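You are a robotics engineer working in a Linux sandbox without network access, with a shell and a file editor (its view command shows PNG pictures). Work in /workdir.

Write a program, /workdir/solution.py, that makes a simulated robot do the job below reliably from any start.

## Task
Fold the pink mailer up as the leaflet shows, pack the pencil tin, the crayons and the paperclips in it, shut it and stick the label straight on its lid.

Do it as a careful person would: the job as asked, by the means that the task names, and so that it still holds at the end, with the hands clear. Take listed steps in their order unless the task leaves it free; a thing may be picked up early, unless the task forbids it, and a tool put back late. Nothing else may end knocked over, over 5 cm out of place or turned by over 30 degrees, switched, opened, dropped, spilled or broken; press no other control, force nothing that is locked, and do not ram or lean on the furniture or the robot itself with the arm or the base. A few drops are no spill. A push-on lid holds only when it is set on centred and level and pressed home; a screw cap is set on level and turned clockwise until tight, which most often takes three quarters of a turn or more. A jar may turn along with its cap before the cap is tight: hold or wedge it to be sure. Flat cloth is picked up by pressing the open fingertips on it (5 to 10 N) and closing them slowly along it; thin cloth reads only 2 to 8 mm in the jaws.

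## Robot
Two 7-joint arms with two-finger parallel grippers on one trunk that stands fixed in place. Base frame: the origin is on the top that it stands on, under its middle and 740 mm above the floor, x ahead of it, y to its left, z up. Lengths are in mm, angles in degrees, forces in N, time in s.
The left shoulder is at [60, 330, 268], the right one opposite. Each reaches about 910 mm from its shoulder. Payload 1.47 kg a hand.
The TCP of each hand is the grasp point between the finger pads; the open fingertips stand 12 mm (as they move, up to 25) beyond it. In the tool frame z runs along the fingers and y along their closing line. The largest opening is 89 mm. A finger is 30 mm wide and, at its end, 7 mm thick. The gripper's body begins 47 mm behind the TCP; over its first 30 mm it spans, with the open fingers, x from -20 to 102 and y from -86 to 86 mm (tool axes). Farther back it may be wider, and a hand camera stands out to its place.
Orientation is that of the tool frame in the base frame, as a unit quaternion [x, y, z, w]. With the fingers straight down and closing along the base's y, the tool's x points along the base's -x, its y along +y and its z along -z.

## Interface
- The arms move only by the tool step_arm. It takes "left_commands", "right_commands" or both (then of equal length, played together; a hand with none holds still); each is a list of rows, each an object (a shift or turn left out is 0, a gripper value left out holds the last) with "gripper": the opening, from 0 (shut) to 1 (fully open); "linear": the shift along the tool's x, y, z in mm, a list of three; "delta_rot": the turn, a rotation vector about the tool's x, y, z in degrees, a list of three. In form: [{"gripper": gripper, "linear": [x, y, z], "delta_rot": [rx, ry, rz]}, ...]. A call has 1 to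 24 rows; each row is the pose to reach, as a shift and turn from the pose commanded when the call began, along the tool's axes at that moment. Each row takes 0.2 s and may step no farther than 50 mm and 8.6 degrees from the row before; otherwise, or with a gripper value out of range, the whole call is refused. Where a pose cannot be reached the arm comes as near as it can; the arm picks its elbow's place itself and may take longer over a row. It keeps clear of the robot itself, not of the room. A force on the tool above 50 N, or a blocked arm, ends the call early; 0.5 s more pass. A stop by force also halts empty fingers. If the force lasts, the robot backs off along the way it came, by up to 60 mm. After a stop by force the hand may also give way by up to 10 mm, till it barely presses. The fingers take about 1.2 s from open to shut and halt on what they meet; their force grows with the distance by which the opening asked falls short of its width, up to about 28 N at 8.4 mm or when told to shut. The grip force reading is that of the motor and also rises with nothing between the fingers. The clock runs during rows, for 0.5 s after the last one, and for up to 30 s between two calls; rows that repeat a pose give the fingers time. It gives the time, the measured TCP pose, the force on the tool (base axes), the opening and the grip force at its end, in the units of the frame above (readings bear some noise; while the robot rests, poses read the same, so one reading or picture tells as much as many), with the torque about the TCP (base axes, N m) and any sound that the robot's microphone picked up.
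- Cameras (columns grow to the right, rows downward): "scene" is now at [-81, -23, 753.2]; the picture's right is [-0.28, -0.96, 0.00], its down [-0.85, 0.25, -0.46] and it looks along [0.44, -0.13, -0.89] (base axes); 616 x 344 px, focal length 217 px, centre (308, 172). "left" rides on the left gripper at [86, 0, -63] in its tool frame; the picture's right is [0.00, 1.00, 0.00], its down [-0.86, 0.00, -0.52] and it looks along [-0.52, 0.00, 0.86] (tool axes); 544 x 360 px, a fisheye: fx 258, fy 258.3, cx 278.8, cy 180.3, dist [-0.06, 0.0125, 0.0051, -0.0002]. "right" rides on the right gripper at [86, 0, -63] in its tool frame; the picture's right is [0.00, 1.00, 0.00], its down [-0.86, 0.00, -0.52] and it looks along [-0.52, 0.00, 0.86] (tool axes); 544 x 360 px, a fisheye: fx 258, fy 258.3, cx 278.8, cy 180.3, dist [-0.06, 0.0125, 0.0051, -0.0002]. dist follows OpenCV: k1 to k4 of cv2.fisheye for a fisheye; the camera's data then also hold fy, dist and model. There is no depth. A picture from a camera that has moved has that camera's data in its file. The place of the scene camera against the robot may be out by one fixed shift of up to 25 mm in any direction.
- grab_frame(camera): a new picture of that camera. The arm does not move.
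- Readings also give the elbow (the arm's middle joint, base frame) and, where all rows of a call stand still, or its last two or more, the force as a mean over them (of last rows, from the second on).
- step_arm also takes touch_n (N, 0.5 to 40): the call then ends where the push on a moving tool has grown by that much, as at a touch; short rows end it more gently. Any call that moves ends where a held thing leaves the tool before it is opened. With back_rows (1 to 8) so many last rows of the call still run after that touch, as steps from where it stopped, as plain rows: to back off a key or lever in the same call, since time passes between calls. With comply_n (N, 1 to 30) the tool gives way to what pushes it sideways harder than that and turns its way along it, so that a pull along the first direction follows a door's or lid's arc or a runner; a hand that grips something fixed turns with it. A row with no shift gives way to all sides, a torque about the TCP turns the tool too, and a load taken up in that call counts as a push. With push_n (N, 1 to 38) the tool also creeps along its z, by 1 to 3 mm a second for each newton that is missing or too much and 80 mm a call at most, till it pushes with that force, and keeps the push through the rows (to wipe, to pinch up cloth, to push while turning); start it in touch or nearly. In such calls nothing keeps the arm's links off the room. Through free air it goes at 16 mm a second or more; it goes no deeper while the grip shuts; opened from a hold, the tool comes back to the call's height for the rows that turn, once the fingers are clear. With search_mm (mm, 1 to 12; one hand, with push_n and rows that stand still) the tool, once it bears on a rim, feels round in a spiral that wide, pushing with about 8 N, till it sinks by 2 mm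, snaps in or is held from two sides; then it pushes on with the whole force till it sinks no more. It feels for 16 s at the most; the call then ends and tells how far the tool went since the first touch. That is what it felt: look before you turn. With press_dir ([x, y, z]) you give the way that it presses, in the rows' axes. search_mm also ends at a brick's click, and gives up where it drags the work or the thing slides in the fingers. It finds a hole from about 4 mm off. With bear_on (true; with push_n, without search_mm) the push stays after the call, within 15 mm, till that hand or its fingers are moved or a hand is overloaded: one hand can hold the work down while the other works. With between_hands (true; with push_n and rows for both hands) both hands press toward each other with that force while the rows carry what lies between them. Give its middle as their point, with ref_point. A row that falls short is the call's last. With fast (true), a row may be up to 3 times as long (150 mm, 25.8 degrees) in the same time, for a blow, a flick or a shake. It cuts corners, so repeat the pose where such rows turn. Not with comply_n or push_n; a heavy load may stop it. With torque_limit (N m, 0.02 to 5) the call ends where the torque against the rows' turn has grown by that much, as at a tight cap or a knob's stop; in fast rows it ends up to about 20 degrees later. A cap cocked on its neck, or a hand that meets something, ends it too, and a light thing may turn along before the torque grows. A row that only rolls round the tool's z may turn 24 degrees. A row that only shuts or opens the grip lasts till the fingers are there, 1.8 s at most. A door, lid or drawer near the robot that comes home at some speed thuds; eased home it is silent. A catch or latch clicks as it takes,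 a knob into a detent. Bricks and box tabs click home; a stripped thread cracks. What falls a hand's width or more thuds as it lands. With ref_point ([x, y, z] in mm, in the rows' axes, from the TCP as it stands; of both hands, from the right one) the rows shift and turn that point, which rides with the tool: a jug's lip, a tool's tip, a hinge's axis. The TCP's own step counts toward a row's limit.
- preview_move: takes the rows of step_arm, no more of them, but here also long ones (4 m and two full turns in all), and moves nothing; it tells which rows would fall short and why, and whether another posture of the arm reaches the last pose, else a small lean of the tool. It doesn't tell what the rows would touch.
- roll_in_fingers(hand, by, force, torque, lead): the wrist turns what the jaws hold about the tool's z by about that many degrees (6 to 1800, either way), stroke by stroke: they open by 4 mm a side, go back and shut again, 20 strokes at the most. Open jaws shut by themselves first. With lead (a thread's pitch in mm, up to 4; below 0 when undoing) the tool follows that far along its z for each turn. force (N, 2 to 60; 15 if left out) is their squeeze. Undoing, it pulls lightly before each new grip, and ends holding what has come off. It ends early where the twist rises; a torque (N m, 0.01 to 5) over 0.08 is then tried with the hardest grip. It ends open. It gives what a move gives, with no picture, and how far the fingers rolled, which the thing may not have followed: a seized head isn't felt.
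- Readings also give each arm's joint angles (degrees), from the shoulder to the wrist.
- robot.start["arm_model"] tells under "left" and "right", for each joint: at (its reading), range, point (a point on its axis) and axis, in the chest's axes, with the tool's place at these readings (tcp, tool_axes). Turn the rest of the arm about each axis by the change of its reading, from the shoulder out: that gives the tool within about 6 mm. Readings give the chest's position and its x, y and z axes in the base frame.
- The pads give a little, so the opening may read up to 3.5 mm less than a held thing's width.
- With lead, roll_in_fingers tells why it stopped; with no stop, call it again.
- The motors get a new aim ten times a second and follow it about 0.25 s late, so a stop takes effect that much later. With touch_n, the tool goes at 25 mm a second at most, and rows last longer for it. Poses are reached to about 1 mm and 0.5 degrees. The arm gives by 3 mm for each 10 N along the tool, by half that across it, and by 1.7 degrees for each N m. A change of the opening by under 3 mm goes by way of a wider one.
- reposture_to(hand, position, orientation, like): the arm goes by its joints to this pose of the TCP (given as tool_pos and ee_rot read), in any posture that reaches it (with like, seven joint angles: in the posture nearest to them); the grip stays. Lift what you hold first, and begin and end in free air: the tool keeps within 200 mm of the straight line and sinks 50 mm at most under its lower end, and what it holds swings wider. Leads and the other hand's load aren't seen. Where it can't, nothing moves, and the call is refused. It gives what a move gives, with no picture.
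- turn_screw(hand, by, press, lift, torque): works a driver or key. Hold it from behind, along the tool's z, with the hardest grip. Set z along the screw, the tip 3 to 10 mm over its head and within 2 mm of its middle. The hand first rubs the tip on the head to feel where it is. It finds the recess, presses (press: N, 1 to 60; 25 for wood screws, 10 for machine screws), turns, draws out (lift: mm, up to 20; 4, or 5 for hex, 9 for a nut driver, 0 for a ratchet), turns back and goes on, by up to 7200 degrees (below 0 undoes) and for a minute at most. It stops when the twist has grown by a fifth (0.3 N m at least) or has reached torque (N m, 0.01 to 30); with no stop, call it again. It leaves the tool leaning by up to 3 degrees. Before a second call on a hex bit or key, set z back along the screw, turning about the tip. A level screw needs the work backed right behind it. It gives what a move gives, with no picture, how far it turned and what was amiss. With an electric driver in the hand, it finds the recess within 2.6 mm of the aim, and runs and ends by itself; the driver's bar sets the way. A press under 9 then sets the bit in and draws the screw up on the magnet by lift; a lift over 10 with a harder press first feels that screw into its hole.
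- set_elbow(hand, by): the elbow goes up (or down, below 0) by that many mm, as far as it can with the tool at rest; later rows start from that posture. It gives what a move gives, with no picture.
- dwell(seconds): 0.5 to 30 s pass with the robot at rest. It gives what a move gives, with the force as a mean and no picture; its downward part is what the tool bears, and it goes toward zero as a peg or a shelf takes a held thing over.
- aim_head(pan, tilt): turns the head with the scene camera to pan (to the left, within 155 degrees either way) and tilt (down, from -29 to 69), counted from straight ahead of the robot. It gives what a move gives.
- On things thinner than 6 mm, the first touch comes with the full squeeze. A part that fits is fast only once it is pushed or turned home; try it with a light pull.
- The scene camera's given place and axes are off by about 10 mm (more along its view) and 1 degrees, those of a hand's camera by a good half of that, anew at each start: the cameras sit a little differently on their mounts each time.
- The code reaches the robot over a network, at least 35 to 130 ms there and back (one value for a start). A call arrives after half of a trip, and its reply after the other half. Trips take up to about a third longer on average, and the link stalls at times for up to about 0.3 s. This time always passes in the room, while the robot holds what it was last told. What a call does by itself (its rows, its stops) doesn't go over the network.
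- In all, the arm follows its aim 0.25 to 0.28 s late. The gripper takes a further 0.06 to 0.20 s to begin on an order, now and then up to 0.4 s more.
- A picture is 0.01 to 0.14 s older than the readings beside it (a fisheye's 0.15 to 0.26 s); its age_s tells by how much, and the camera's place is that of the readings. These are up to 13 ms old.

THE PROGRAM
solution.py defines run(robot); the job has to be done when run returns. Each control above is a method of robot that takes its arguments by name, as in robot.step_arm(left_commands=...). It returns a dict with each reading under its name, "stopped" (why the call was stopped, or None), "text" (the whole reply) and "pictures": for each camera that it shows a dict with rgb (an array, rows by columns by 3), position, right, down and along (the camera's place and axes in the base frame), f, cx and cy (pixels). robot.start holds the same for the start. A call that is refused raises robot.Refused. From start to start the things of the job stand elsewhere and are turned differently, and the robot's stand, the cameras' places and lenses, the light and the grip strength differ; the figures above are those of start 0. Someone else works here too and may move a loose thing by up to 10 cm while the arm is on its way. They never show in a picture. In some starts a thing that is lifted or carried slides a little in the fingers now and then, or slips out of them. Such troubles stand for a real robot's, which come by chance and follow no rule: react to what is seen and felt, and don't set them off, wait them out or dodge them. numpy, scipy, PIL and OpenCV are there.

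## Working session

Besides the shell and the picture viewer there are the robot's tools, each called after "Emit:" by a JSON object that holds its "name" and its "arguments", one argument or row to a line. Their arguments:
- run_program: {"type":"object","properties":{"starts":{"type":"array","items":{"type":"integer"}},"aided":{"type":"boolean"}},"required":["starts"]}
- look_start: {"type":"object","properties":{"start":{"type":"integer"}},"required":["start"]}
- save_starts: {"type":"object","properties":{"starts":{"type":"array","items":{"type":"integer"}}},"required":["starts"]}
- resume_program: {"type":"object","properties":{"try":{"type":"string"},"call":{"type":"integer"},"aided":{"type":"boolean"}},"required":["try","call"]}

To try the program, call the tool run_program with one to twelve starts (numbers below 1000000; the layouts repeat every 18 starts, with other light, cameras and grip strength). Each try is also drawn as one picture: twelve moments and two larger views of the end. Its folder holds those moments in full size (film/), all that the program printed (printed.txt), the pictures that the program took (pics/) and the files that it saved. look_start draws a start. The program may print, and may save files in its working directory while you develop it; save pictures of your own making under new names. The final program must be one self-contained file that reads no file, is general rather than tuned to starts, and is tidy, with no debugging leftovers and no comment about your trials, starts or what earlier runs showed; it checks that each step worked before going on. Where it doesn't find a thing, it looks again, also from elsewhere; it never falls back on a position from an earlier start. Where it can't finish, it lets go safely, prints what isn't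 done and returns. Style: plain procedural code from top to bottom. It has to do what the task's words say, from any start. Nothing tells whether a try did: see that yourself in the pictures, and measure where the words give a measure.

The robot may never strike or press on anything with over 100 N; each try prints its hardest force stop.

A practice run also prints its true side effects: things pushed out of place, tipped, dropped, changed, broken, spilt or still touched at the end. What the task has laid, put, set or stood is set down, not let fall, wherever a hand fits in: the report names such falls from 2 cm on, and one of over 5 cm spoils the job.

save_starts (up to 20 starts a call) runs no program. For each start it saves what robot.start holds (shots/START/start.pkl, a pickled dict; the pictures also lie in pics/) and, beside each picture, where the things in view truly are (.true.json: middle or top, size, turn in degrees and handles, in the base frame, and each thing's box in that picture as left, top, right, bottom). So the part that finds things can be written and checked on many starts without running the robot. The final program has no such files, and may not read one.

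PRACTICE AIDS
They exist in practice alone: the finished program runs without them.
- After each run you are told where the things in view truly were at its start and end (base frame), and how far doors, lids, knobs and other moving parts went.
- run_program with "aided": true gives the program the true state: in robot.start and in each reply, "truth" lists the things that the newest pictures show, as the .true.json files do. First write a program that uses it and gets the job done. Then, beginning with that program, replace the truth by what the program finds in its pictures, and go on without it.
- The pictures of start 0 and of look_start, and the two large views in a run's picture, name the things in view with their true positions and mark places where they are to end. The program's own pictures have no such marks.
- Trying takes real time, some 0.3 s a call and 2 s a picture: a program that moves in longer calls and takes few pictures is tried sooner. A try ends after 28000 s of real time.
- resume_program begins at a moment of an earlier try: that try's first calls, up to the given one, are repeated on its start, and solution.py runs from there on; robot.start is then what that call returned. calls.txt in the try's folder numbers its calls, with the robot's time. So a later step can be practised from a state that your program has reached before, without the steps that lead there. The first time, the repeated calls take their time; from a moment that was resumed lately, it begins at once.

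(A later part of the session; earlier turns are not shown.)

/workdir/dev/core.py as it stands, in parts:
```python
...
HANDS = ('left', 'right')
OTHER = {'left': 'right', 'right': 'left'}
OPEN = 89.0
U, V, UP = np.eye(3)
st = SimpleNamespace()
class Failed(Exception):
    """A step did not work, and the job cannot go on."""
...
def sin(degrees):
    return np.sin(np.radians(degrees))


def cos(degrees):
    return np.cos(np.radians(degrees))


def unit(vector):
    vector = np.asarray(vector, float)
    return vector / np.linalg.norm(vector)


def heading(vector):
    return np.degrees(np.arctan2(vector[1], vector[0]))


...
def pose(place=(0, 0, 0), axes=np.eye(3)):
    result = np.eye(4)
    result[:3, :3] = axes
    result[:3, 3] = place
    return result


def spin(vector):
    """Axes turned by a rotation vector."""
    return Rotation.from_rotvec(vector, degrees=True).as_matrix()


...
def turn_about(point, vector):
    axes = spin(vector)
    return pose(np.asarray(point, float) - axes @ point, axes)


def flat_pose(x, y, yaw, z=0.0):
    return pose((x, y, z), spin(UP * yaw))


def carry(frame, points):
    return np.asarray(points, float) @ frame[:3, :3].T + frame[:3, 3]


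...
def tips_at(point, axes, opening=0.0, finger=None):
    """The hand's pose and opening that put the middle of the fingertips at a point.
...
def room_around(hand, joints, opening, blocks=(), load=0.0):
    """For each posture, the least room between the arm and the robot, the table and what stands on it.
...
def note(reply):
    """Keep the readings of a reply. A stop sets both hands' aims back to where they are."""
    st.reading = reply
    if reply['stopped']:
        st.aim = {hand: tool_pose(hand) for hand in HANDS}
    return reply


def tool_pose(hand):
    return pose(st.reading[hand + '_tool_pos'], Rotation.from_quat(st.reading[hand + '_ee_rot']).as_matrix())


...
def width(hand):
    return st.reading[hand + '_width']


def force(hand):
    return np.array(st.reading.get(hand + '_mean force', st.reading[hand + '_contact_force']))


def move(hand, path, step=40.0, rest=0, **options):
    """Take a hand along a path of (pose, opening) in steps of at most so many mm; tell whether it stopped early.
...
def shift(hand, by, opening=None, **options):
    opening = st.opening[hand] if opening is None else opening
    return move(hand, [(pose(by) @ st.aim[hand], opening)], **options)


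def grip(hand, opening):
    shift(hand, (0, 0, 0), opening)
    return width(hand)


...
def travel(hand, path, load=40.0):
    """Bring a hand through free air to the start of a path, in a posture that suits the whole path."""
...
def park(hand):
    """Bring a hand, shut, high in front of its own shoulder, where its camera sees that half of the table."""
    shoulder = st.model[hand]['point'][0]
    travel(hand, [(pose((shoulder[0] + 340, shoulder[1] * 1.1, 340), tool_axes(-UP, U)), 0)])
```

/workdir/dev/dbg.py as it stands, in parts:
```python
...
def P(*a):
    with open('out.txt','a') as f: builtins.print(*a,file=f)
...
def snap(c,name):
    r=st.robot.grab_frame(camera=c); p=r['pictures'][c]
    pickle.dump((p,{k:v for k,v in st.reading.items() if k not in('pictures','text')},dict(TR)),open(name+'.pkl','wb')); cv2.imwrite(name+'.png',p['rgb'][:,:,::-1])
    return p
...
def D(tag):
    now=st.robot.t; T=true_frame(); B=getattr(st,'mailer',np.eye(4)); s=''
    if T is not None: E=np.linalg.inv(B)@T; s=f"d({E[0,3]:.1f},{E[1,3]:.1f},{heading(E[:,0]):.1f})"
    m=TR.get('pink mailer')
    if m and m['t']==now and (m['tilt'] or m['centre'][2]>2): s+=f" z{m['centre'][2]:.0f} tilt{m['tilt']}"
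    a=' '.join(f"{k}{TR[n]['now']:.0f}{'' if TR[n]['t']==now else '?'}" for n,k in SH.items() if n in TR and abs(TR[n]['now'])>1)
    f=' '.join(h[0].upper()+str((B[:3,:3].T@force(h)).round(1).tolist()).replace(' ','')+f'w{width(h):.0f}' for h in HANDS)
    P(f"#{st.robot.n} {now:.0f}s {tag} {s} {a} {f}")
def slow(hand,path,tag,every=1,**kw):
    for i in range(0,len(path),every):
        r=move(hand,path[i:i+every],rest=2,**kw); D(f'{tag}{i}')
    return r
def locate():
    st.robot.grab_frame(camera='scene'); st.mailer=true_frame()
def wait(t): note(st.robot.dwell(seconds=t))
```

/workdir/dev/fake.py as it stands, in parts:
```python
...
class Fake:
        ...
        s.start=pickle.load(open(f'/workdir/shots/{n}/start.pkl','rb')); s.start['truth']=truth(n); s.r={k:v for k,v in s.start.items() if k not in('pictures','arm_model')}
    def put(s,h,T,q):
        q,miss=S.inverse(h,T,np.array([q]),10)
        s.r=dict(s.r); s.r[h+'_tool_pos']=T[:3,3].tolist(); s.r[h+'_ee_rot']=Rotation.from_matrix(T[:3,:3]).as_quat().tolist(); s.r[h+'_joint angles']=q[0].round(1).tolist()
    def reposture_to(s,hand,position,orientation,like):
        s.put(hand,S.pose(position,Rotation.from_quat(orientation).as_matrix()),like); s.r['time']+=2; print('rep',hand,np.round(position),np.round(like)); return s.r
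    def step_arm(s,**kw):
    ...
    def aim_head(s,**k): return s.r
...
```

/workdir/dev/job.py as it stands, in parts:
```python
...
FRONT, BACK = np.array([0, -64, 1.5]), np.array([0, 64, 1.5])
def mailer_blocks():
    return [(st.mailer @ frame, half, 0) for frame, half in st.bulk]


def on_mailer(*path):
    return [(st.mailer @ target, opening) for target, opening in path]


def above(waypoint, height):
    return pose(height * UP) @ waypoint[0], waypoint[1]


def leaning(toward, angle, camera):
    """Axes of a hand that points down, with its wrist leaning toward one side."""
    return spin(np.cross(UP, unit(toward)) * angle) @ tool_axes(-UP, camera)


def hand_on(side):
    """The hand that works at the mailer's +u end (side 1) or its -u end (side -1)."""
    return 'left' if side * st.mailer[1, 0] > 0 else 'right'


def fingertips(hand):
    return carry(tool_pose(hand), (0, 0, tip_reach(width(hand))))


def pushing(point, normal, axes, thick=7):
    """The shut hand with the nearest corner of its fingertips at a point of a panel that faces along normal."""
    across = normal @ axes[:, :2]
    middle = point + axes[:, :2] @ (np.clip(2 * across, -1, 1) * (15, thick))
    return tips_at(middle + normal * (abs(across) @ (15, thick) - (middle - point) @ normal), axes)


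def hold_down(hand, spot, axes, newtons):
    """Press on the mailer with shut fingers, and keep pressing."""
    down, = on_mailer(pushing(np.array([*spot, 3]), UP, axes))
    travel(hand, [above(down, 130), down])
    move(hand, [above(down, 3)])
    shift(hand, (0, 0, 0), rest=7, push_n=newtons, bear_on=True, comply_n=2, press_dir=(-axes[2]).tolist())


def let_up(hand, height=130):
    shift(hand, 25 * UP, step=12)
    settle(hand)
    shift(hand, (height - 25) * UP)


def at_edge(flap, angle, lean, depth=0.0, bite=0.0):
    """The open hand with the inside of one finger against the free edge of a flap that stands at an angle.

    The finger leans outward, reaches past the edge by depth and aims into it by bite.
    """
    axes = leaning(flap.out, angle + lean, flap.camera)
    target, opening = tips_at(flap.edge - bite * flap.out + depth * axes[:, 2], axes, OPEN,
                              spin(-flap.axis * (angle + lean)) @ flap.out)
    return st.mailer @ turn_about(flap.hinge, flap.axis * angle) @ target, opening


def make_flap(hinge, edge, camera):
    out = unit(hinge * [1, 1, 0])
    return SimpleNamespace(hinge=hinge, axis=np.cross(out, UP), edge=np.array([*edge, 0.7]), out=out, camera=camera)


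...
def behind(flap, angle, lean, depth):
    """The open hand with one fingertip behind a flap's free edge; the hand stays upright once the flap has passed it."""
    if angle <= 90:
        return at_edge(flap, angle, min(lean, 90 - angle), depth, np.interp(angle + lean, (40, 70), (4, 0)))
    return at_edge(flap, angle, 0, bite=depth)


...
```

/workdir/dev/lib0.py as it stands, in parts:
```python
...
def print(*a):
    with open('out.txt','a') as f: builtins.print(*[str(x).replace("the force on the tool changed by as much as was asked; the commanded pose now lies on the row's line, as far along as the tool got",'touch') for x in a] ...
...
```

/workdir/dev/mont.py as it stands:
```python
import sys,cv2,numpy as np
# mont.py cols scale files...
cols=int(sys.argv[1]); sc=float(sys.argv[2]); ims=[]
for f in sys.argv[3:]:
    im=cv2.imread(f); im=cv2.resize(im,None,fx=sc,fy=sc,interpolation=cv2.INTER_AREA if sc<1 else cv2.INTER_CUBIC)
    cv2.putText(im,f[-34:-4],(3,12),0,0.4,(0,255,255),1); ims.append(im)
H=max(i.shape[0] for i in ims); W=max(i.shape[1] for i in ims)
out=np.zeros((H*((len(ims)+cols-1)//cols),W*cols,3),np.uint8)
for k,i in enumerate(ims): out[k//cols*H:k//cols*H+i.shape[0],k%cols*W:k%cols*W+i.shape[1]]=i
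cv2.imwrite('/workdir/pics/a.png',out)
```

```bash
cd /workdir && python - <<'E'
s=open('dev/fake.py').read()
s=s.replace("    def put(s,h,T,q):\n","    def put(s,h,T,q):\n        s.r[h+'_contact_force']=[20,0,20]\n")
s=s.replace("print('rep',hand,np.round(position),np.round(like))","print('rep',hand,np.round(position),np.round(like),'room',S.room_around(hand,np.array([like]),S.width(hand),S.mailer_blocks() if hasattr(S.st,'mailer') else []).round())")
open('dev/fake.py','w').write(s)
E
python dev/fake.py 0 | cut -c1-150 | grep -v '^#'
```

```text
rep right [ 400. -363.  340.] [ -5. -27.  -0. 124.  -0.  83.  -5.] room [158.]
rep left [400. 363. 340.] [ -5. -27.  -0. 124.  -0.  83.  -5.] room [158.]
rep left [ 180. -121.  161.] [ 115.   17.  -56.  117. -137.  -38.  -57.] room [97.]
rep right [ 378. -124.  125.] [ 32.  -7.   1. 142.   2.  47. 119.] room [79.]
rep left [ 180. -120.  384.] [ 122.   16.  -68.   81. -151.  -72.  -35.] room [79.]
rep left [400. 363. 560.] [ -5.  -8.  -0.  68.  -0. 121.  -5.] room [158.]
rep left [400. 363. 340.] [ -5. -27.  -0. 124.  -0.  83.  -5.] room [158.]
rep right [ 372. -316.  158.] [-16. -19.  -0. 151.  33.  62. -35.] room [128.]
rep left [188.   7. 149.] [ 16. -31.  54. 149.  26.  51. 140.] room [23.]
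end 51.60000000000014 real 2 cpu 2
```

Emit:
{"name": "run_program", "arguments": {
  "starts": [0],
  "aided": true
}}

```text
start 0: the program ran to its end; ended at 101 s after 50 calls; force stops 0; side effects: order box left side is still touched; order box left roll is still touched; picture: runs/026_start0/film.png
truly, at the start (base frame, mm): pink mailer middle [274.0, -97.0, 2.0], turned 91.0 degrees; pencil tin middle [30.0, -553.0, 8.0], turned -59.0 degrees; pink mailer inside top [270.0, -97.0, 3.0], turned 91.0 degrees; crayons middle [338.0, -481.0, 9.0], turned -88.0 degrees; paperclips middle [189.0, -430.0, 8.0], turned 61.0 degrees; label middle [266.0, 286.0, 75.0], turned 62.0 degrees; pink mailer front wall middle [376.0, -94.0, 2.0], turned to 0.0 degrees (shut 90.0, open 0.0); pink mailer right front ear middle [371.0, 39.0, 2.0], turned to -0.0 degrees (shut 90.0, open 0.0); pink mailer right outer wall middle [271.0, 49.0, 2.0], turned to -0.0 degrees (shut 90.0, open 0.0); pink mailer left front ear middle [378.0, -228.0, 2.0], turned to -0.0 degrees (shut 90.0, open 0.0); pink mailer right wall top middle [270.0, 90.0, 2.0], turned to 0.0 degrees (shut 90.0, open 0.0); pink mailer right inner wall middle [269.0, 130.0, 2.0], turned to 0.0 degrees (shut 90.0, open 0.0); pink mailer left outer wall middle [278.0, -243.0, 2.0], turned to -0.0 degrees (shut 90.0, open 0.0); pink mailer back wall middle [173.0, -100.0, 2.0], turned to -0.0 degrees (shut 90.0, open 0.0); pink mailer right back ear middle [171.0, 34.0, 2.0], turned to 0.0 degrees (shut 90.0, open 0.0); pink mailer left wall top middle [279.0, -284.0, 2.0], turned to 0.0 degrees (shut 90.0, open 0.0)
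truly, at the end (base frame, mm): pink mailer middle [349.0, -123.0, 2.0], turned 89.0 degrees; pencil tin middle [30.0, -553.0, 8.0], turned -59.0 degrees; pink mailer inside top [345.0, -123.0, 3.0], turned 89.0 degrees; crayons middle [338.0, -481.0, 9.0], turned -88.0 degrees; paperclips middle [189.0, -430.0, 8.0], turned 61.0 degrees; label middle [266.0, 286.0, 75.0], turned 62.0 degrees; pink mailer left wall top middle [345.0, -310.0, 1.0], turned to 0.8 degrees (shut 90.0, open 0.0); pink mailer left inner wall middle [344.0, -350.0, 2.0], turned to 0.0 degrees (shut 90.0, open 0.0); pink mailer left outer wall middle [346.0, -269.0, 1.0], turned to -0.1 degrees (shut 90.0, open 0.0); pink mailer left front ear middle [436.0, -258.0, 27.0], turned to -0.0 degrees (shut 90.0, open 0.0); pink mailer left back ear middle [248.0, -255.0, 14.0], turned to 0.0 degrees (shut 90.0, open 0.0); pink mailer right back ear middle [254.0, 13.0, 14.0], turned to 0.0 degrees (shut 90.0, open 0.0); pink mailer right outer wall middle [352.0, 23.0, 2.0], turned to 0.1 degrees (shut 90.0, open 0.0); pink mailer right wall top middle [353.0, 64.0, 2.0], turned to -0.0 degrees (shut 90.0, open 0.0); pink mailer right lid wing middle [157.0, 7.0, 45.0], turned to -0.2 degrees (shut 90.0, open 0.0); pink mailer right front ear middle [442.0, 9.0, 27.0], turned to -0.0 degrees (shut 90.0, open 0.0)
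truly, parts that move: pink mailer front wall turns from 90 (shut) to 0 (open) degrees: 0 at the start, 0 to 85 on the way, 44.1 at the end; pink mailer right front ear turns from 90 (shut) to 0 (open) degrees: -0 at the start, -0 to -0 on the way, -0 at the end; pink mailer right outer wall turns from 90 (shut) to 0 (open) degrees: -0 at the start, -0 to 0.9 on the way, 0.1 at the end; pink mailer left front ear turns from 90 (shut) to 0 (open) degrees: -0 at the start, -0 to -0 on the way, -0 at the end; pink mailer right wall top turns from 90 (shut) to 0 (open) degrees: 0 at the start, 0 to 0 on the way, -0 at the end; pink mailer right inner wall turns from 90 (shut) to 0 (open) degrees: 0 at the start, 0 to 0 on the way, -0 at the end; pink mailer left outer wall turns from 90 (shut) to 0 (open) degrees: -0 at the start, -0.1 to 1.5 on the way, -0.1 at the end; pink mailer back wall turns from 90 (shut) to 0 (open) degrees: -0 at the start, -0 to 64.9 on the way, 19.2 at the end
```

```bash
cd /workdir && ./o
```

```text
15:07
runs/026_start0
#9 19s hold d(-0.5,-0.2,-0.2)  L[2.6,0.8,19.3]w0 R[0.0,0.0,0.1]w0
#14 28s bite 4.0 d(-0.6,-0.0,-0.1)  L[1.4,0.1,20.8]w0 R[-1.0,-6.6,-0.2]w89
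#15 30s bite 8.1 d(-0.0,1.1,0.1) z2 tilt1  L[1.9,2.1,21.1]w0 R[-1.0,-11.0,-0.1]w89
#16 32s bite 9.1 d(-0.0,1.9,0.3) z2 tilt1  L[1.9,2.9,21.5]w0 R[-1.3,-11.3,-0.1]w89
#17 35s prised d(0.0,3.1,0.1) F44 L[1.7,4.4,21.7]w0 R[-0.1,-8.0,2.4]w89
#19 40s up d(0.0,3.9,0.3) z12 tilt9 F77 B9 -o2 L[1.6,3.6,21.3]w0 R[-1.2,-2.9,0.1]w89
#20 43s pinch d(0.0,3.4,0.2) z7 tilt5 F84 B4 -o1 L[1.6,4.3,21.4]w0 R[1.0,2.7,-0.0]w3
#21 45s lift0 d(-0.4,14.7,0.3) z41 tilt38 F51 B37 -o1 L[1.2,2.7,21.0]w0 R[0.8,4.6,-5.7]w3
#22 47s lift5 d(-1.3,42.5,0.2) z69 tilt70 F20 B65 L5 L[0.8,3.0,25.1]w0 R[0.4,-0.9,-17.9]w3
#23 50s lifted d(-0.9,42.3,0.3) z69 tilt71 F20 B65 L6 L[0.6,3.0,22.1]w0 R[-0.7,-1.1,-16.3]w3
#25 51s lowered d(0.2,10.6,0.7) z43 tilt40 F49 B40 L[1.6,-4.1,24.1]w0 R[1.3,6.4,-5.3]w3
#31 65s slid d(0.8,6.8,0.0) z44 tilt39 F51 B38 L1? L[0.4,-1.0,0.0]w0 R[0.5,0.3,-0.2]w3
#32 67s down d(0.8,0.0,0.0) z7 tilt5 F85 B25 L1? L[0.0,-0.4,0.1]w0 R[-0.1,-0.9,1.2]w3
#34 70s left d(1.2,23.2,-1.4) z13 tilt10 F44 B25 L1? L[0.5,-0.2,0.5]w0 R[0.0,-0.1,0.3]w60
#38 79s hold2 d(2.2,23.0,-1.2) F44 B24 L[-0.0,0.1,0.0]w0 R[1.0,3.6,23.2]w0
#41 86s behind d(2.4,23.0,-1.1) F44? B15 L-2 L[-1.3,-0.7,0.5]w89 R[0.6,1.5,29.2]w0
#43 87s over0 d(2.4,23.0,-1.1) F44? B19 L-2 L[0.2,-0.2,0.0]w89 R[-0.4,1.9,28.9]w0
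#44 89s over3 d(2.3,23.0,-1.1) F44? B19? L-2? L[0.4,-0.0,0.2]w89 R[0.0,1.7,28.8]w0
#45 90s over6 d(2.3,23.0,-1.1) F44? B19? L-2? L[-0.1,-0.1,-0.3]w89 R[-0.2,2.0,29.1]w0
#46 92s over9 d(2.3,23.0,-1.1) F44 B19? L-2? L[-0.2,-0.1,0.0]w89 R[0.1,2.2,29.1]w0
#47 93s over12 d(2.3,23.0,-1.1) F44 B19? L-2? L[-0.2,-0.2,-0.2]w89 R[0.2,2.0,29.1]w0
#48 98s held d(2.3,23.0,-1.1) F44 B19? L-2? L[0.1,0.1,0.0]w89 R[0.1,2.0,29.0]w0
#50 101s rest d(2.3,23.0,-1.1) F44? B19? L-2? L[-0.0,0.4,0.3]w89 R[0.2,1.9,28.7]w0
end 100.9 real 132 cpu 1
```

```bash
cd /workdir && cat > dev/x3.py <<'E'
def main():
    locate(); s=-1; near,far='right','left'
    st.bulk=[(pose((0,-85,40)),(165,25,40)),(turn_about(BACK,U*25)@pose((0,198,0)),(162,134,10))]
    fl=make_flap(FRONT,(s*40,-139),-s*U)
    path=[behind(fl,a,20,20) for a in np.linspace(35,147,12)]
    travel(far,[above(path[0],90),*path[::3]])
    move(far,path[:1]); D('behind')
    slow(far,path[1:],'front',4); wait(4); D('held')
    move(far,path[:3:-1],rest=2); D('rest'); shift(far,120*UP); locate()
    fl=make_flap(BACK,(-s*132,251),-s*U)
    path=[behind(fl,a,5,d) for a,d in zip(np.linspace(24,150,16),np.linspace(35,20,16))]
    clear=pose(st.mailer[:3,1]*14)@path[0][0],OPEN
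    travel(far,[above(clear,90),clear,*path[::3]])
    move(far,[clear]); D('behind'); snap('scene','b')
    slow(far,path[1:],'over',3); wait(4); D('held')
    snap('scene','c')
    move(far,path[:5:-1],rest=2); D('rest')
E
./b core job dbg x3
```

```text
15:08:14
```

Emit:
{"name": "resume_program", "arguments": {
  "try": "026_start0",
  "call": 38,
  "aided": true
}}

```text
start 0: the program ran to its end; ended at 118 s after 22 calls; force stops 0; side effects: order box right dust is still touched; order box left side is still touched; order box left roll is still touched; picture: runs/027_start0/film.png
truly, at the start (base frame, mm): pink mailer middle [274.0, -97.0, 2.0], turned 91.0 degrees; pencil tin middle [30.0, -553.0, 8.0], turned -59.0 degrees; pink mailer inside top [270.0, -97.0, 3.0], turned 91.0 degrees; crayons middle [338.0, -481.0, 9.0], turned -88.0 degrees; paperclips middle [189.0, -430.0, 8.0], turned 61.0 degrees; label middle [266.0, 286.0, 75.0], turned 62.0 degrees; pink mailer front wall middle [376.0, -94.0, 2.0], turned to 0.0 degrees (shut 90.0, open 0.0); pink mailer right front ear middle [371.0, 39.0, 2.0], turned to -0.0 degrees (shut 90.0, open 0.0); pink mailer right outer wall middle [271.0, 49.0, 2.0], turned to -0.0 degrees (shut 90.0, open 0.0); pink mailer left front ear middle [378.0, -228.0, 2.0], turned to -0.0 degrees (shut 90.0, open 0.0); pink mailer right wall top middle [270.0, 90.0, 2.0], turned to 0.0 degrees (shut 90.0, open 0.0); pink mailer right inner wall middle [269.0, 130.0, 2.0], turned to 0.0 degrees (shut 90.0, open 0.0); pink mailer left outer wall middle [278.0, -243.0, 2.0], turned to -0.0 degrees (shut 90.0, open 0.0); pink mailer back wall middle [173.0, -100.0, 2.0], turned to -0.0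 degrees (shut 90.0, open 0.0); pink mailer right back ear middle [171.0, 34.0, 2.0], turned to 0.0 degrees (shut 90.0, open 0.0); pink mailer left wall top middle [279.0, -284.0, 2.0], turned to 0.0 degrees (shut 90.0, open 0.0)
truly, at the end (base frame, mm): pink mailer middle [347.0, -124.0, 6.0], turned 90.0 degrees; pencil tin middle [30.0, -553.0, 8.0], turned -59.0 degrees; pink mailer inside top [343.0, -124.0, 8.0], turned 90.0 degrees; crayons middle [338.0, -481.0, 9.0], turned -88.0 degrees; paperclips middle [189.0, -430.0, 8.0], turned 61.0 degrees; label middle [266.0, 286.0, 75.0], turned 62.0 degrees; pink mailer left wall top middle [346.0, -311.0, 1.0], turned to 1.0 degrees (shut 90.0, open 0.0); pink mailer left inner wall middle [345.0, -351.0, 2.0], turned to 0.0 degrees (shut 90.0, open 0.0); pink mailer right lid wing middle [233.0, -17.0, 141.0], turned to 59.0 degrees (shut 90.0, open 0.0); pink mailer left outer wall middle [346.0, -270.0, 2.0], turned to 2.0 degrees (shut 90.0, open 0.0); pink mailer left front ear middle [417.0, -260.0, 36.0], turned to -1.0 degrees (shut 90.0, open 0.0); pink mailer left back ear middle [263.0, -259.0, 32.0], turned to 0.2 degrees (shut 90.0, open 0.0); pink mailer right back ear middle [265.0, 9.0, 42.0], turned to 0.0 degrees (shut 90.0, open 0.0); pink mailer lid middle [211.0, -128.0, 123.0], turned to 0.4 degrees (shut 90.0, open 0.0); pink mailer right outer wall middle [348.0, 22.0, 12.0], turned to 0.1 degrees (shut 90.0, open 0.0); pink mailer right wall top middle [348.0, 63.0, 13.0], turned to -0.0 degrees (shut 90.0, open 0.0)
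truly, parts that move: pink mailer front wall turns from 90 (shut) to 0 (open) degrees: 0 at the start, 0 to 137.8 on the way, 79.2 at the end; pink mailer right front ear turns from 90 (shut) to 0 (open) degrees: -0 at the start, -4.4 to -0 on the way, -1 at the end; pink mailer right outer wall turns from 90 (shut) to 0 (open) degrees: -0 at the start, -0 to 0.9 on the way, 0.1 at the end; pink mailer left front ear turns from 90 (shut) to 0 (open) degrees: -0 at the start, -4.4 to -0 on the way, -1 at the end; pink mailer right wall top turns from 90 (shut) to 0 (open) degrees: 0 at the start, 0 to 0 on the way, -0 at the end; pink mailer right inner wall turns from 90 (shut) to 0 (open) degrees: 0 at the start, 0 to 0 on the way, 0 at the end; pink mailer left outer wall turns from 90 (shut) to 0 (open) degrees: -0 at the start, -1.5 to 2 on the way, 2 at the end; pink mailer back wall turns from 90 (shut) to 0 (open) degrees: -0 at the start, -0 to 64.9 on the way, 46.3 at the end
```

```bash
cd /workdir && ./o
```

```text
15:11
runs/027_start0
#4 86s behind d(-1.6,6.0,1.7) F22 B24 L[1.7,-9.6,5.0]w89 R[-1.4,2.4,29.0]w0
#5 87s front0 d(-1.8,6.0,1.7) F72 B24 L[3.3,-5.3,9.2]w90 R[-1.3,2.8,28.8]w0
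#6 89s front4 d(-1.6,6.0,1.7) F109 B24 L[-1.4,-2.9,2.0]w89 R[-1.3,2.7,29.1]w0
#7 91s front8 d(-1.6,6.0,1.7) F137 B24 -fe-2 +fe-2 L[0.1,-2.1,6.9]w89 R[-1.6,2.6,28.9]w0
#8 95s held d(-1.6,6.0,1.7) F138 B24 -fe-4 +fe-4 L[-0.4,-1.6,6.0]w89 R[-1.5,2.4,29.0]w0
#9 98s rest d(-1.6,6.0,1.7) F79 B24 L[-0.2,0.1,0.0]w89 R[-1.4,2.5,29.5]w0
#13 103s behind d(0.1,0.1,0.1) F79? B25 L[0.6,0.2,0.1]w89 R[-0.4,2.2,29.1]w0
#15 104s over0 d(-0.2,-3.0,-0.6) F79? B46 L3 L[0.7,0.8,0.1]w89 R[-1.4,1.5,28.7]w0
#16 106s over3 d(0.2,-3.0,-0.6) F79? B46? L7 +w2 L[0.5,1.2,-0.3]w89 R[-1.4,1.4,28.7]w0
#17 108s over6 d(0.2,-3.0,-0.6) F79? B46? L7 +w3 L[0.7,0.7,-0.3]w89 R[-1.2,1.8,28.7]w0
#18 109s over9 d(0.2,-3.9,-1.0) F79? B46? L-3 T-14 -o-2 -t2 +w23 L[-0.8,1.4,2.5]w89 R[-0.7,1.5,28.6]w0
#19 111s over12 d(0.3,-3.8,-0.9) F79 B46? L-3? T-14? +w69 L[1.4,-0.4,1.0]w89 R[-0.8,1.1,28.3]w0
#20 115s held d(0.3,-3.8,-0.9) F79 B46? L-3? T-14? +w70 L[1.5,-0.3,1.3]w89 R[-0.7,1.4,28.5]w0
#22 118s rest d(0.2,-3.7,-0.9) z6 tilt2 F79? B46? T-14? -o2 +w59 L[1.2,0.8,0.0]w89 R[-0.9,1.1,28.4]w0
end 118.3 real 50 cpu 1
```

```bash
cd /workdir && python dev/mont.py 2 1.5 runs/027_start0/b.png runs/027_start0/c.png
```

```text
(no output)
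```

View /workdir/pics/a.png

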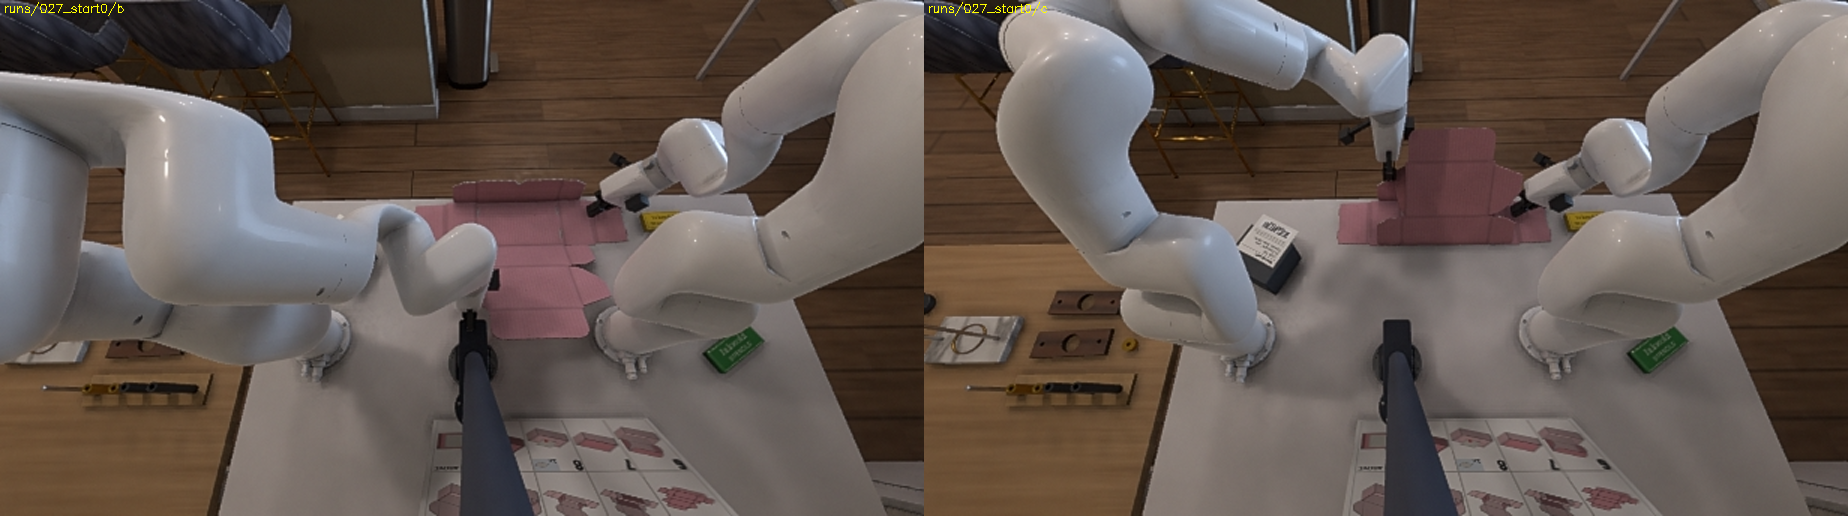

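View /workdir/runs/027_start0/film.png

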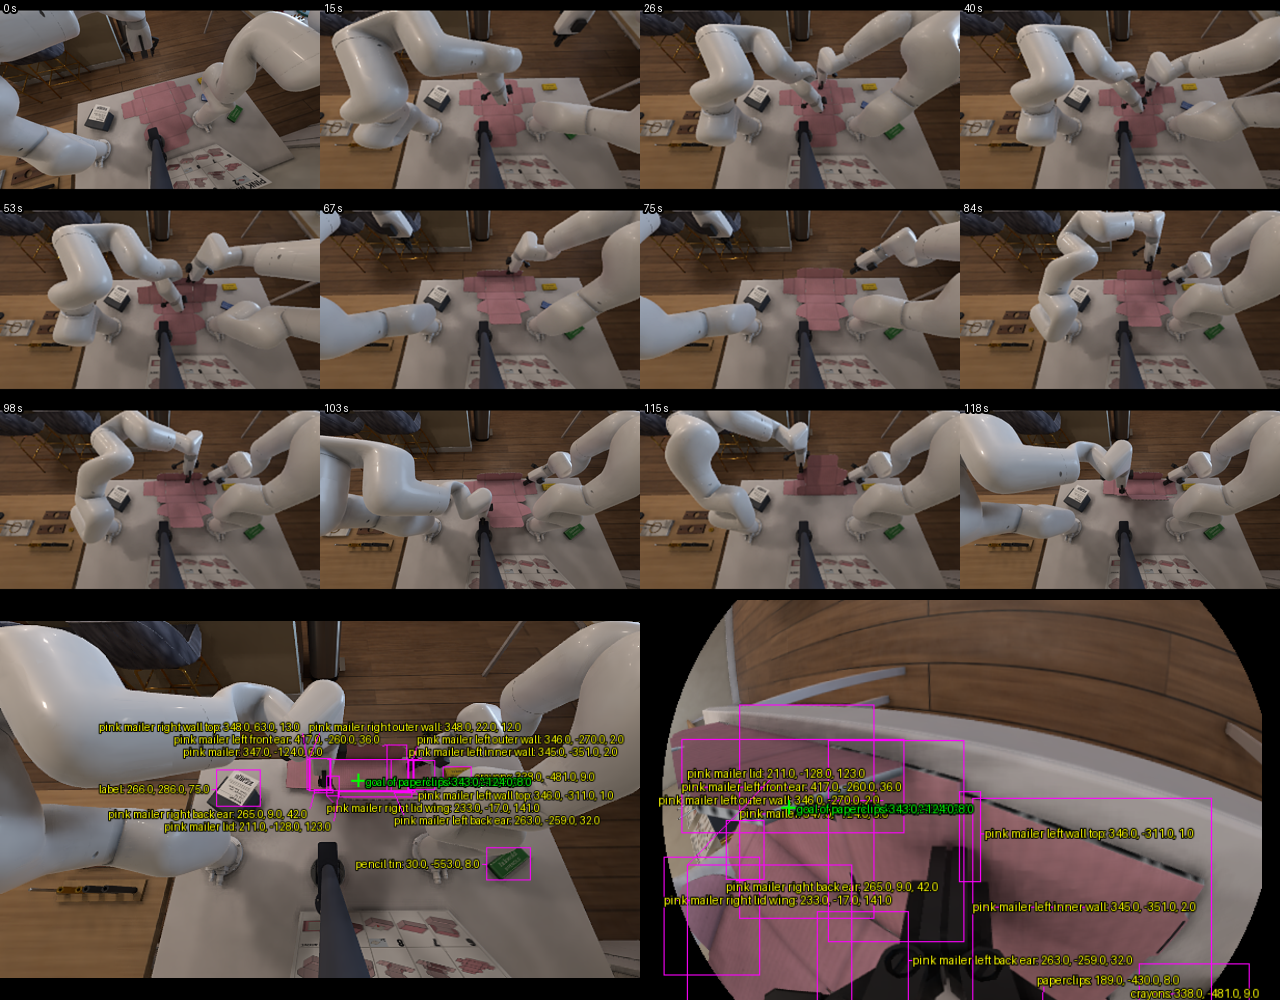

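```bash
cd /workdir && python - <<'E'
s=open('dev/job.py').read()
a=s.index('def pushing'); b=s.index('def hold_down')
s=s[:a]+'''def pushing(point, normal, axes):
    """The shut hand with its fingertips against a point of a panel that faces along normal."""
    x, y, z = normal @ axes
    clearance = 15 * abs(x) + max(half * abs(y) + back * z for half, back in ((7, 0), (13, 15), (13, 27)))
    return tips_at(point + normal * clearance, axes)


'''+s[b:]
a=s.index('def at_edge')
s=s[:a]+'''def at_edge(hinge, edge, angle, axes, opening=OPEN, depth=0.0, bite=0.0):
    """The open hand with the inside of one finger behind the free edge of a long wall that stands at an angle.

    The finger reaches past the edge by depth and aims into it by bite.
    """
    out = unit(hinge * V)
    point = carry(turn_about(hinge, np.cross(out, UP) * angle), [*edge, 0.7] - bite * out)
    return on_mailer(tips_at(point + depth * axes[:, 2], axes, opening, out))[0]


def prise_front_wall(hand, side):
    """Lift the flat front wall by one fingertip that pushes on its edge, far enough for its crease to take a set."""
    def at(angle, bite):
        return at_edge(FRONT, (side * 30, -139), angle, leaning(-V, 3, side * U), bite=bite)

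    travel(hand, [above(at(0, -8), 110), at(0, -8), at(90, 0), above(at(180, 0), 180)])
    move(hand, [above(at(0, -8), 4)], rest=1)
    sag = (st.aim[hand] - tool_pose(hand))[2, 3]
    move(hand, [above(at(0, -8), sag)])
    bite, push = -1, 0
    while push < 11:
        bite += np.clip((12 - push) / 1.2, 1, 5)
        if bite > 20:
            raise Failed('no edge')
        move(hand, [above(at(0, bite), sag)], step=4, rest=4)
        push = -force(hand) @ st.mailer[:3, 1]; D(f'bite {bite:.1f}')
    move(hand, [above(at(angle, bite), sag) for angle in np.linspace(0, 47, 8)], rest=6); D('prised')
    move(hand, [at(40, bite), at(33, bite), at(26, bite), at(23, -14)])


def on_front_wall(u, opening, lean):
    """The hand with the upright front wall between its fingers, leaning toward the nearer end."""
    end = np.sign(u) * U
    return st.mailer @ tips_at((u, -64, 46), leaning(end, lean, end), 3)[0], opening


def catch_front_wall(hand, side):
    def at(angle, lean, opening, depth, bite):
        return at_edge(FRONT, (side * 30, -139), angle, leaning(-V, lean, side * U), opening, depth, bite)

    move(hand, [at(22, 15, 70, 0, -14), at(20, 25, 60, 19, -14), at(20, 25, 60, 19, 0)]
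         + [at(angle, min(25, 90 - angle), min(60, 115 - angle), 18 + angle / 8, 0) for angle in range(30, 91, 10)]
         + [on_front_wall(side * 30, 0, 0)], rest=5)


def floor_lifted(side, angle):
    return st.mailer @ pose(128 * np.array([0, 1 - cos(angle), sin(angle)])) @ np.linalg.inv(st.mailer) @ on_front_wall(side * 30, 0, 0)[0], 0


def front_wall_turned(side, angle, opening=0):
    return st.mailer @ turn_about(FRONT, U * (90 - angle)) @ np.linalg.inv(st.mailer) @ on_front_wall(side * 30, 0, 0)[0], opening


def behind_lid(side, angle):
    axes = spin(-U * np.interp(angle, (60, 90), (5, 0))) @ leaning(side * U, np.interp(angle, (25, 80), (5, 25)), side * U)
    depth, bite = np.interp(angle, (25, 85, 95), (35, 25, 0)), np.interp(angle, (85, 95), (0, 25))
    return at_edge(BACK, (side * 126, 251), angle, axes, OPEN, depth, bite)


def raise_back_wall(hand, side):
    path = [behind_lid(side, angle) for angle in np.linspace(24, 150, 16)]
    clear = pose(st.mailer[:3, 1] * 16) @ path[0][0], OPEN
    travel(hand, [above(clear, 90), clear, *path[::3]])
    move(hand, [clear]); D('behind')
    slow(hand, path[1:], 'over', 5); wait(4); D('held'); snap('scene', 'lid')
    move(hand, path[:5:-1], rest=2); D('rest')
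    shift(hand, st.mailer[:3, 0] * side * 50 + 50 * UP)


def behind_ear(side, end, angle, radius=40):
    along, normal = np.array([side * cos(angle), -end * sin(angle), 0]), np.array([side * sin(angle), end * cos(angle), 0])
    if end < 0:
        axes = leaning(side * U, 12, side * U)
    else:
        turn = np.clip(angle - 10, 0, 80)
        toward = np.array([side * cos(turn), -sin(turn), 0])
        axes = leaning(toward, np.interp(angle, (25, 80), (45, 18)), toward)
    return on_mailer(pushing([side * 104.5, end * 69, 42] + radius * along + 1.5 * normal, normal, axes))[0]


def fold_ears(hand, side):
    out = st.mailer[:3, 0] * side
    for end in (-1, 1):
        path = [behind_ear(side, end, angle) for angle in np.linspace(-20, 140, 13)]
        way_in = [above(path[0], 90)] if end < 0 else [(pose(out * 60 + up * UP) @ path[0][0], 0) for up in (90, 0)]
        travel(hand, way_in + path[::3])
        move(hand, way_in + path[:1]); D('ear')
        slow(hand, path[1:], 'ear', 4); wait(3); D('held'); snap(hand, f'ear{side}{end}')
        move(hand, path[:6:-1] + [above(path[7], 90)], rest=2); D('rest')


def take_front_wall(hand, side):
    around = on_front_wall(side * 45, 50, 22)
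    travel(hand, [above(around, 100), around])
    move(hand, [around]); grip(hand, 0); D('pinch')


def leave_front_wall(hand):
    grip(hand, 40)
    shift(hand, 110 * UP)


def on_side_flap(side, rise, fold, radius):
    """A point on the outside of the inner wall, and the way that it faces, with the outer wall risen and the inner one folded over."""
    def way(angle):
        return np.array([side * cos(angle), 0, sin(angle)])

    normal = way(rise + fold - 90)
    return [side * 108, -10, 1.5] + 75 * way(rise) + 7 * way(rise + fold / 2) + radius * way(rise + fold) + 1.5 * normal, normal


def roll_side(hand, side):
    axes = leaning(side * U, 45, -V)
    sweep = on_mailer(*[pushing(*on_side_flap(side, rise, fold, 52), axes) for rise, fold in
                        [(rise, 14) for rise in range(10, 91, 10)] + [(90, fold) for fold in (30, 45, 60)]])
    fork = []
    for fold, lean in ((60, 45), (75, 37), (90, 27), (105, 17), (120, 8), (135, 0), (150, 0), (160, 0), (170, 0), (180, 0)):
        point = on_side_flap(side, 90, fold, 50)[0]
        fork += on_mailer(tips_at(point, leaning(side * U, lean, -V), (110 - abs(point[0])) / cos(lean), -side * U))
    spread = on_mailer(*[tips_at(on_side_flap(side, 90, 60, 50)[0], axes, fork[0][1] * part, -side * U) for part in np.linspace(0.1, 0.9, 7)])
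    outside = pose(st.mailer[:3, 0] * side * 45) @ sweep[0][0], 0
    travel(hand, [above(outside, 110), outside, *sweep[::4], fork[-1]])
    shift(OTHER[hand], 60 * UP, step=20); D('raised')
    move(hand, [outside, sweep[0]]); D('under'); P(np.linalg.inv(st.mailer)[:3] @ [*fingertips(hand), 1])
    shift(OTHER[hand], -60 * UP, step=12); D('lowered')
    slow(hand, sweep[1:], 'sweep', 2); snap('scene', f'sweep{side}'); snap(hand, f'sweeph{side}')
    slow(hand, spread, 'spread', 7)
    slow(hand, fork, 'fork', 1); snap(hand, f'fork{side}')
    grip(hand, 0); D('squeezed')
    grip(hand, 30); D('open')
    shift(hand, 110 * UP); D('left'); snap(hand, f'rolled{side}')
'''
open('dev/job.py','w').write(s)
s=open('dev/dbg.py').read()
s=s.replace("    a=' '.join(f\"{k}","""    for n in ('lid','left back ear','right back ear'):
        if 'back wall' in TR and TR['back wall']['t']!=now and n in TR and TR[n]['t']==now:
            q=carry(np.linalg.inv(B if T is None else T),TR[n]['pivot']); TR['back wall'].update(t=now+1e-9,now=heading((q[1]-64,q[2]-1.5))); break
    a=' '.join(f\"{k}""").replace("{'' if TR[n]['t']==now else '?'}","{'' if TR[n]['t']==now else '~' if TR[n]['t']>now else '?'}")
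open('dev/dbg.py','w').write(s)
E
cat > dev/x2.py <<'E'
def bulk(back):
    st.bulk=[(pose((0,0,40)),(165,75,40)),(turn_about(BACK,U*back)@pose((0,198,0)),(162,134,10))]
def main():
    st.bulk=[]
    for h in sorted(HANDS,key=lambda h:-abs(tool_pose(h)[1,3])): park(h)
    note(st.robot.aim_head(pan=0,tilt=65)); locate()
    s=1 if st.mailer[1,3]*st.mailer[1,0]>0 else -1
    near,far=hand_on(s),hand_on(-s)
    ax=leaning(-s*U,28,-s*U)
    hold_down(far,(s*15,48),ax,22); D('hold')
    prise_front_wall(near,s); catch_front_wall(near,s); D('pinch')
    let_up(far,26); move(far,on_mailer(pushing(np.array([s*15,100,25]),UP,ax),pushing(np.array([s*15,100,6]),UP,ax)))
    shift(far,(0,0,0),rest=7,push_n=22,bear_on=True,comply_n=2,press_dir=(-ax[2]).tolist()); D('hop')
    slow(near,[floor_lifted(s,a) for a in np.linspace(7,72,10)],'lift',5); wait(3); D('lifted')
    move(near,[floor_lifted(s,a) for a in (60,50,40,34)]); D('lowered')
    let_up(far); shift(far,st.mailer[:3,0]*-s*60)
    st.mailer=flat_pose(360,-125,90)
    move(near,[floor_lifted(s,34)],step=15); D('slid')
    park(far)
    move(near,[floor_lifted(s,a) for a in (25,15,7,0)],rest=2); D('down')
    path=[front_wall_turned(s,a) for a in np.linspace(90,139,8)]
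    move(near,path); wait(4); D('over')
    move(near,path[::-1]+[front_wall_turned(s,82)],rest=2); D('back')
    leave_front_wall(near); D('left'); bulk(30)
    hold_down(near,(s*190,0),leaning(s*U,30,-V),30); D('hold2')
    raise_back_wall(far,-s); bulk(82)
    take_front_wall(far,-s); let_up(near)
    fold_ears(near,s)
    take_front_wall(near,s); leave_front_wall(far)
    fold_ears(far,-s)
    roll_side(far,-s)
E
./b core job dbg x2 && python dev/fake.py 0 | cut -c1-150 | grep -v '^#'
```

```text
15:12:26
rep right [ 400. -363.  340.] [ -5. -27.  -0. 124.  -0.  83.  -5.] room [158.]
rep left [400. 363. 340.] [ -5. -27.  -0. 124.  -0.  83.  -5.] room [158.]
rep left [ 226. -102.  161.] [  89.   11.  -36.  120. -139.  -34.  -64.] room [158.]
rep right [ 378. -124.  125.] [ 32.  -7.   1. 142.   2.  47. 119.] room [54.]
rep left [166. -45. 386.] [  88.  -10.  -19.  101. -172.  -62.  -21.] room [112.]
rep left [400. 363. 560.] [ -5.  -8.  -0.  68.  -0. 121.  -5.] room [158.]
rep left [400. 363. 340.] [ -5. -27.  -0. 124.  -0.  83.  -5.] room [158.]
rep right [ 360. -327.  158.] [-19. -21.   0. 152.  32.  63. -37.] room [123.]
rep left [155.  -1. 148.] [ 32. -30.  44. 154.  25.  45. 146.] room [36.]
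rep left [424. -71. 169.] [ 42.   9.   1. 122.  27.  37. 114.] room [77.]
rep right [ 462. -265.  156.] [  1.  -7.   3. 138.  16.  49.  83.] room [110.]
rep right [ 315. -331.  319.] [-21. -34.  -0. 134.  21.  97.  69.] room [106.]
rep right [ 255. -336.  149.] [-42. -29.  -0. 163.  32.  81.  33.] room [64.]
rep right [ 424. -179.  169.] [  9. -13.   4. 143.  30.  49.  83.] room [77.]
rep left [462.  15. 156.] [ 35.   8.   0. 122.  14.  44. 115.] room [110.]
rep left [396.  12. 306.] [ 38. -10.   1. 117.  10.  65. 125.] room [112.]
rep left [341.   7. 465.] [ 38. -20.   0. 105.  21.  80.  95.] room [158.]
rep left [255.  86. 299.] [ 24. -57.   2. 161.  48.  63.  98.] room [94.]
rep left [255.  86. 149.] [ 32. -40.   4. 174.  71.  40.  70.] room [41.]
rep left [370. 183. 144.] [  1. -16.   1. 156.  58.  57. -39.] room [127.]
[245.5411185  -10.          16.42351032]
end 130.20000000000073 real 4 cpu 4
```

Emit:
{"name": "run_program", "arguments": {
  "starts": [0],
  "aided": true
}}

```text
start 0: the program ran to its end; ended at 238 s after 132 calls; force stops 0; side effects: none; picture: runs/028_start0/film.png
truly, at the start (base frame, mm): pink mailer middle [274.0, -97.0, 2.0], turned 91.0 degrees; pencil tin middle [30.0, -553.0, 8.0], turned -59.0 degrees; pink mailer inside top [270.0, -97.0, 3.0], turned 91.0 degrees; crayons middle [338.0, -481.0, 9.0], turned -88.0 degrees; paperclips middle [189.0, -430.0, 8.0], turned 61.0 degrees; label middle [266.0, 286.0, 75.0], turned 62.0 degrees; pink mailer front wall middle [376.0, -94.0, 2.0], turned to 0.0 degrees (shut 90.0, open 0.0); pink mailer right front ear middle [371.0, 39.0, 2.0], turned to -0.0 degrees (shut 90.0, open 0.0); pink mailer right outer wall middle [271.0, 49.0, 2.0], turned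 to -0.0 degrees (shut 90.0, open 0.0); pink mailer left front ear middle [378.0, -228.0, 2.0], turned to -0.0 degrees (shut 90.0, open 0.0); pink mailer right wall top middle [270.0, 90.0, 2.0], turned to 0.0 degrees (shut 90.0, open 0.0); pink mailer right inner wall middle [269.0, 130.0, 2.0], turned to 0.0 degrees (shut 90.0, open 0.0); pink mailer left outer wall middle [278.0, -243.0, 2.0], turned to -0.0 degrees (shut 90.0, open 0.0); pink mailer back wall middle [173.0, -100.0, 2.0], turned to -0.0 degrees (shut 90.0, open 0.0); pink mailer right back ear middle [171.0, 34.0, 2.0], turned to 0.0 degrees (shut 90.0, open 0.0); pink mailer left wall top middle [279.0, -284.0, 2.0], turned to 0.0 degrees (shut 90.0, open 0.0)
truly, at the end (base frame, mm): pink mailer middle [576.0, 11.0, -641.0], turned 61.0 degrees; pencil tin middle [30.0, -553.0, 8.0], turned -59.0 degrees; pink mailer inside top [580.0, 9.0, -639.0], turned 61.0 degrees; crayons middle [338.0, -481.0, 9.0], turned -88.0 degrees; paperclips middle [189.0, -430.0, 8.0], turned 61.0 degrees; label middle [266.0, 286.0, 75.0], turned 62.0 degrees; label feeder middle [237.0, 301.0, 38.0], turned 62.0 degrees
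truly, parts that move: pink mailer front wall turns from 90 (shut) to 0 (open) degrees: 0 at the start, 0 to 138.6 on the way, 78.5 at the end; pink mailer right front ear turns from 90 (shut) to 0 (open) degrees: -0 at the start, -5.6 to -0 on the way, -0.9 at the end; pink mailer right outer wall turns from 90 (shut) to 0 (open) degrees: -0 at the start, -0 to 1.1 on the way, -0 at the end; pink mailer left front ear turns from 90 (shut) to 0 (open) degrees: -0 at the start, -5.6 to -0 on the way, -0.9 at the end; pink mailer right wall top turns from 90 (shut) to 0 (open) degrees: 0 at the start, 0 to 0.1 on the way, 0 at the end; pink mailer right inner wall turns from 90 (shut) to 0 (open) degrees: 0 at the start, 0 to 0 on the way, 0 at the end; pink mailer left outer wall turns from 90 (shut) to 0 (open) degrees: -0 at the start, -0.8 to 1.1 on the way, -0 at the end; pink mailer back wall turns from 90 (shut) to 0 (open) degrees: -0 at the start, -0 to 74 on the way, 67.1 at the end
```

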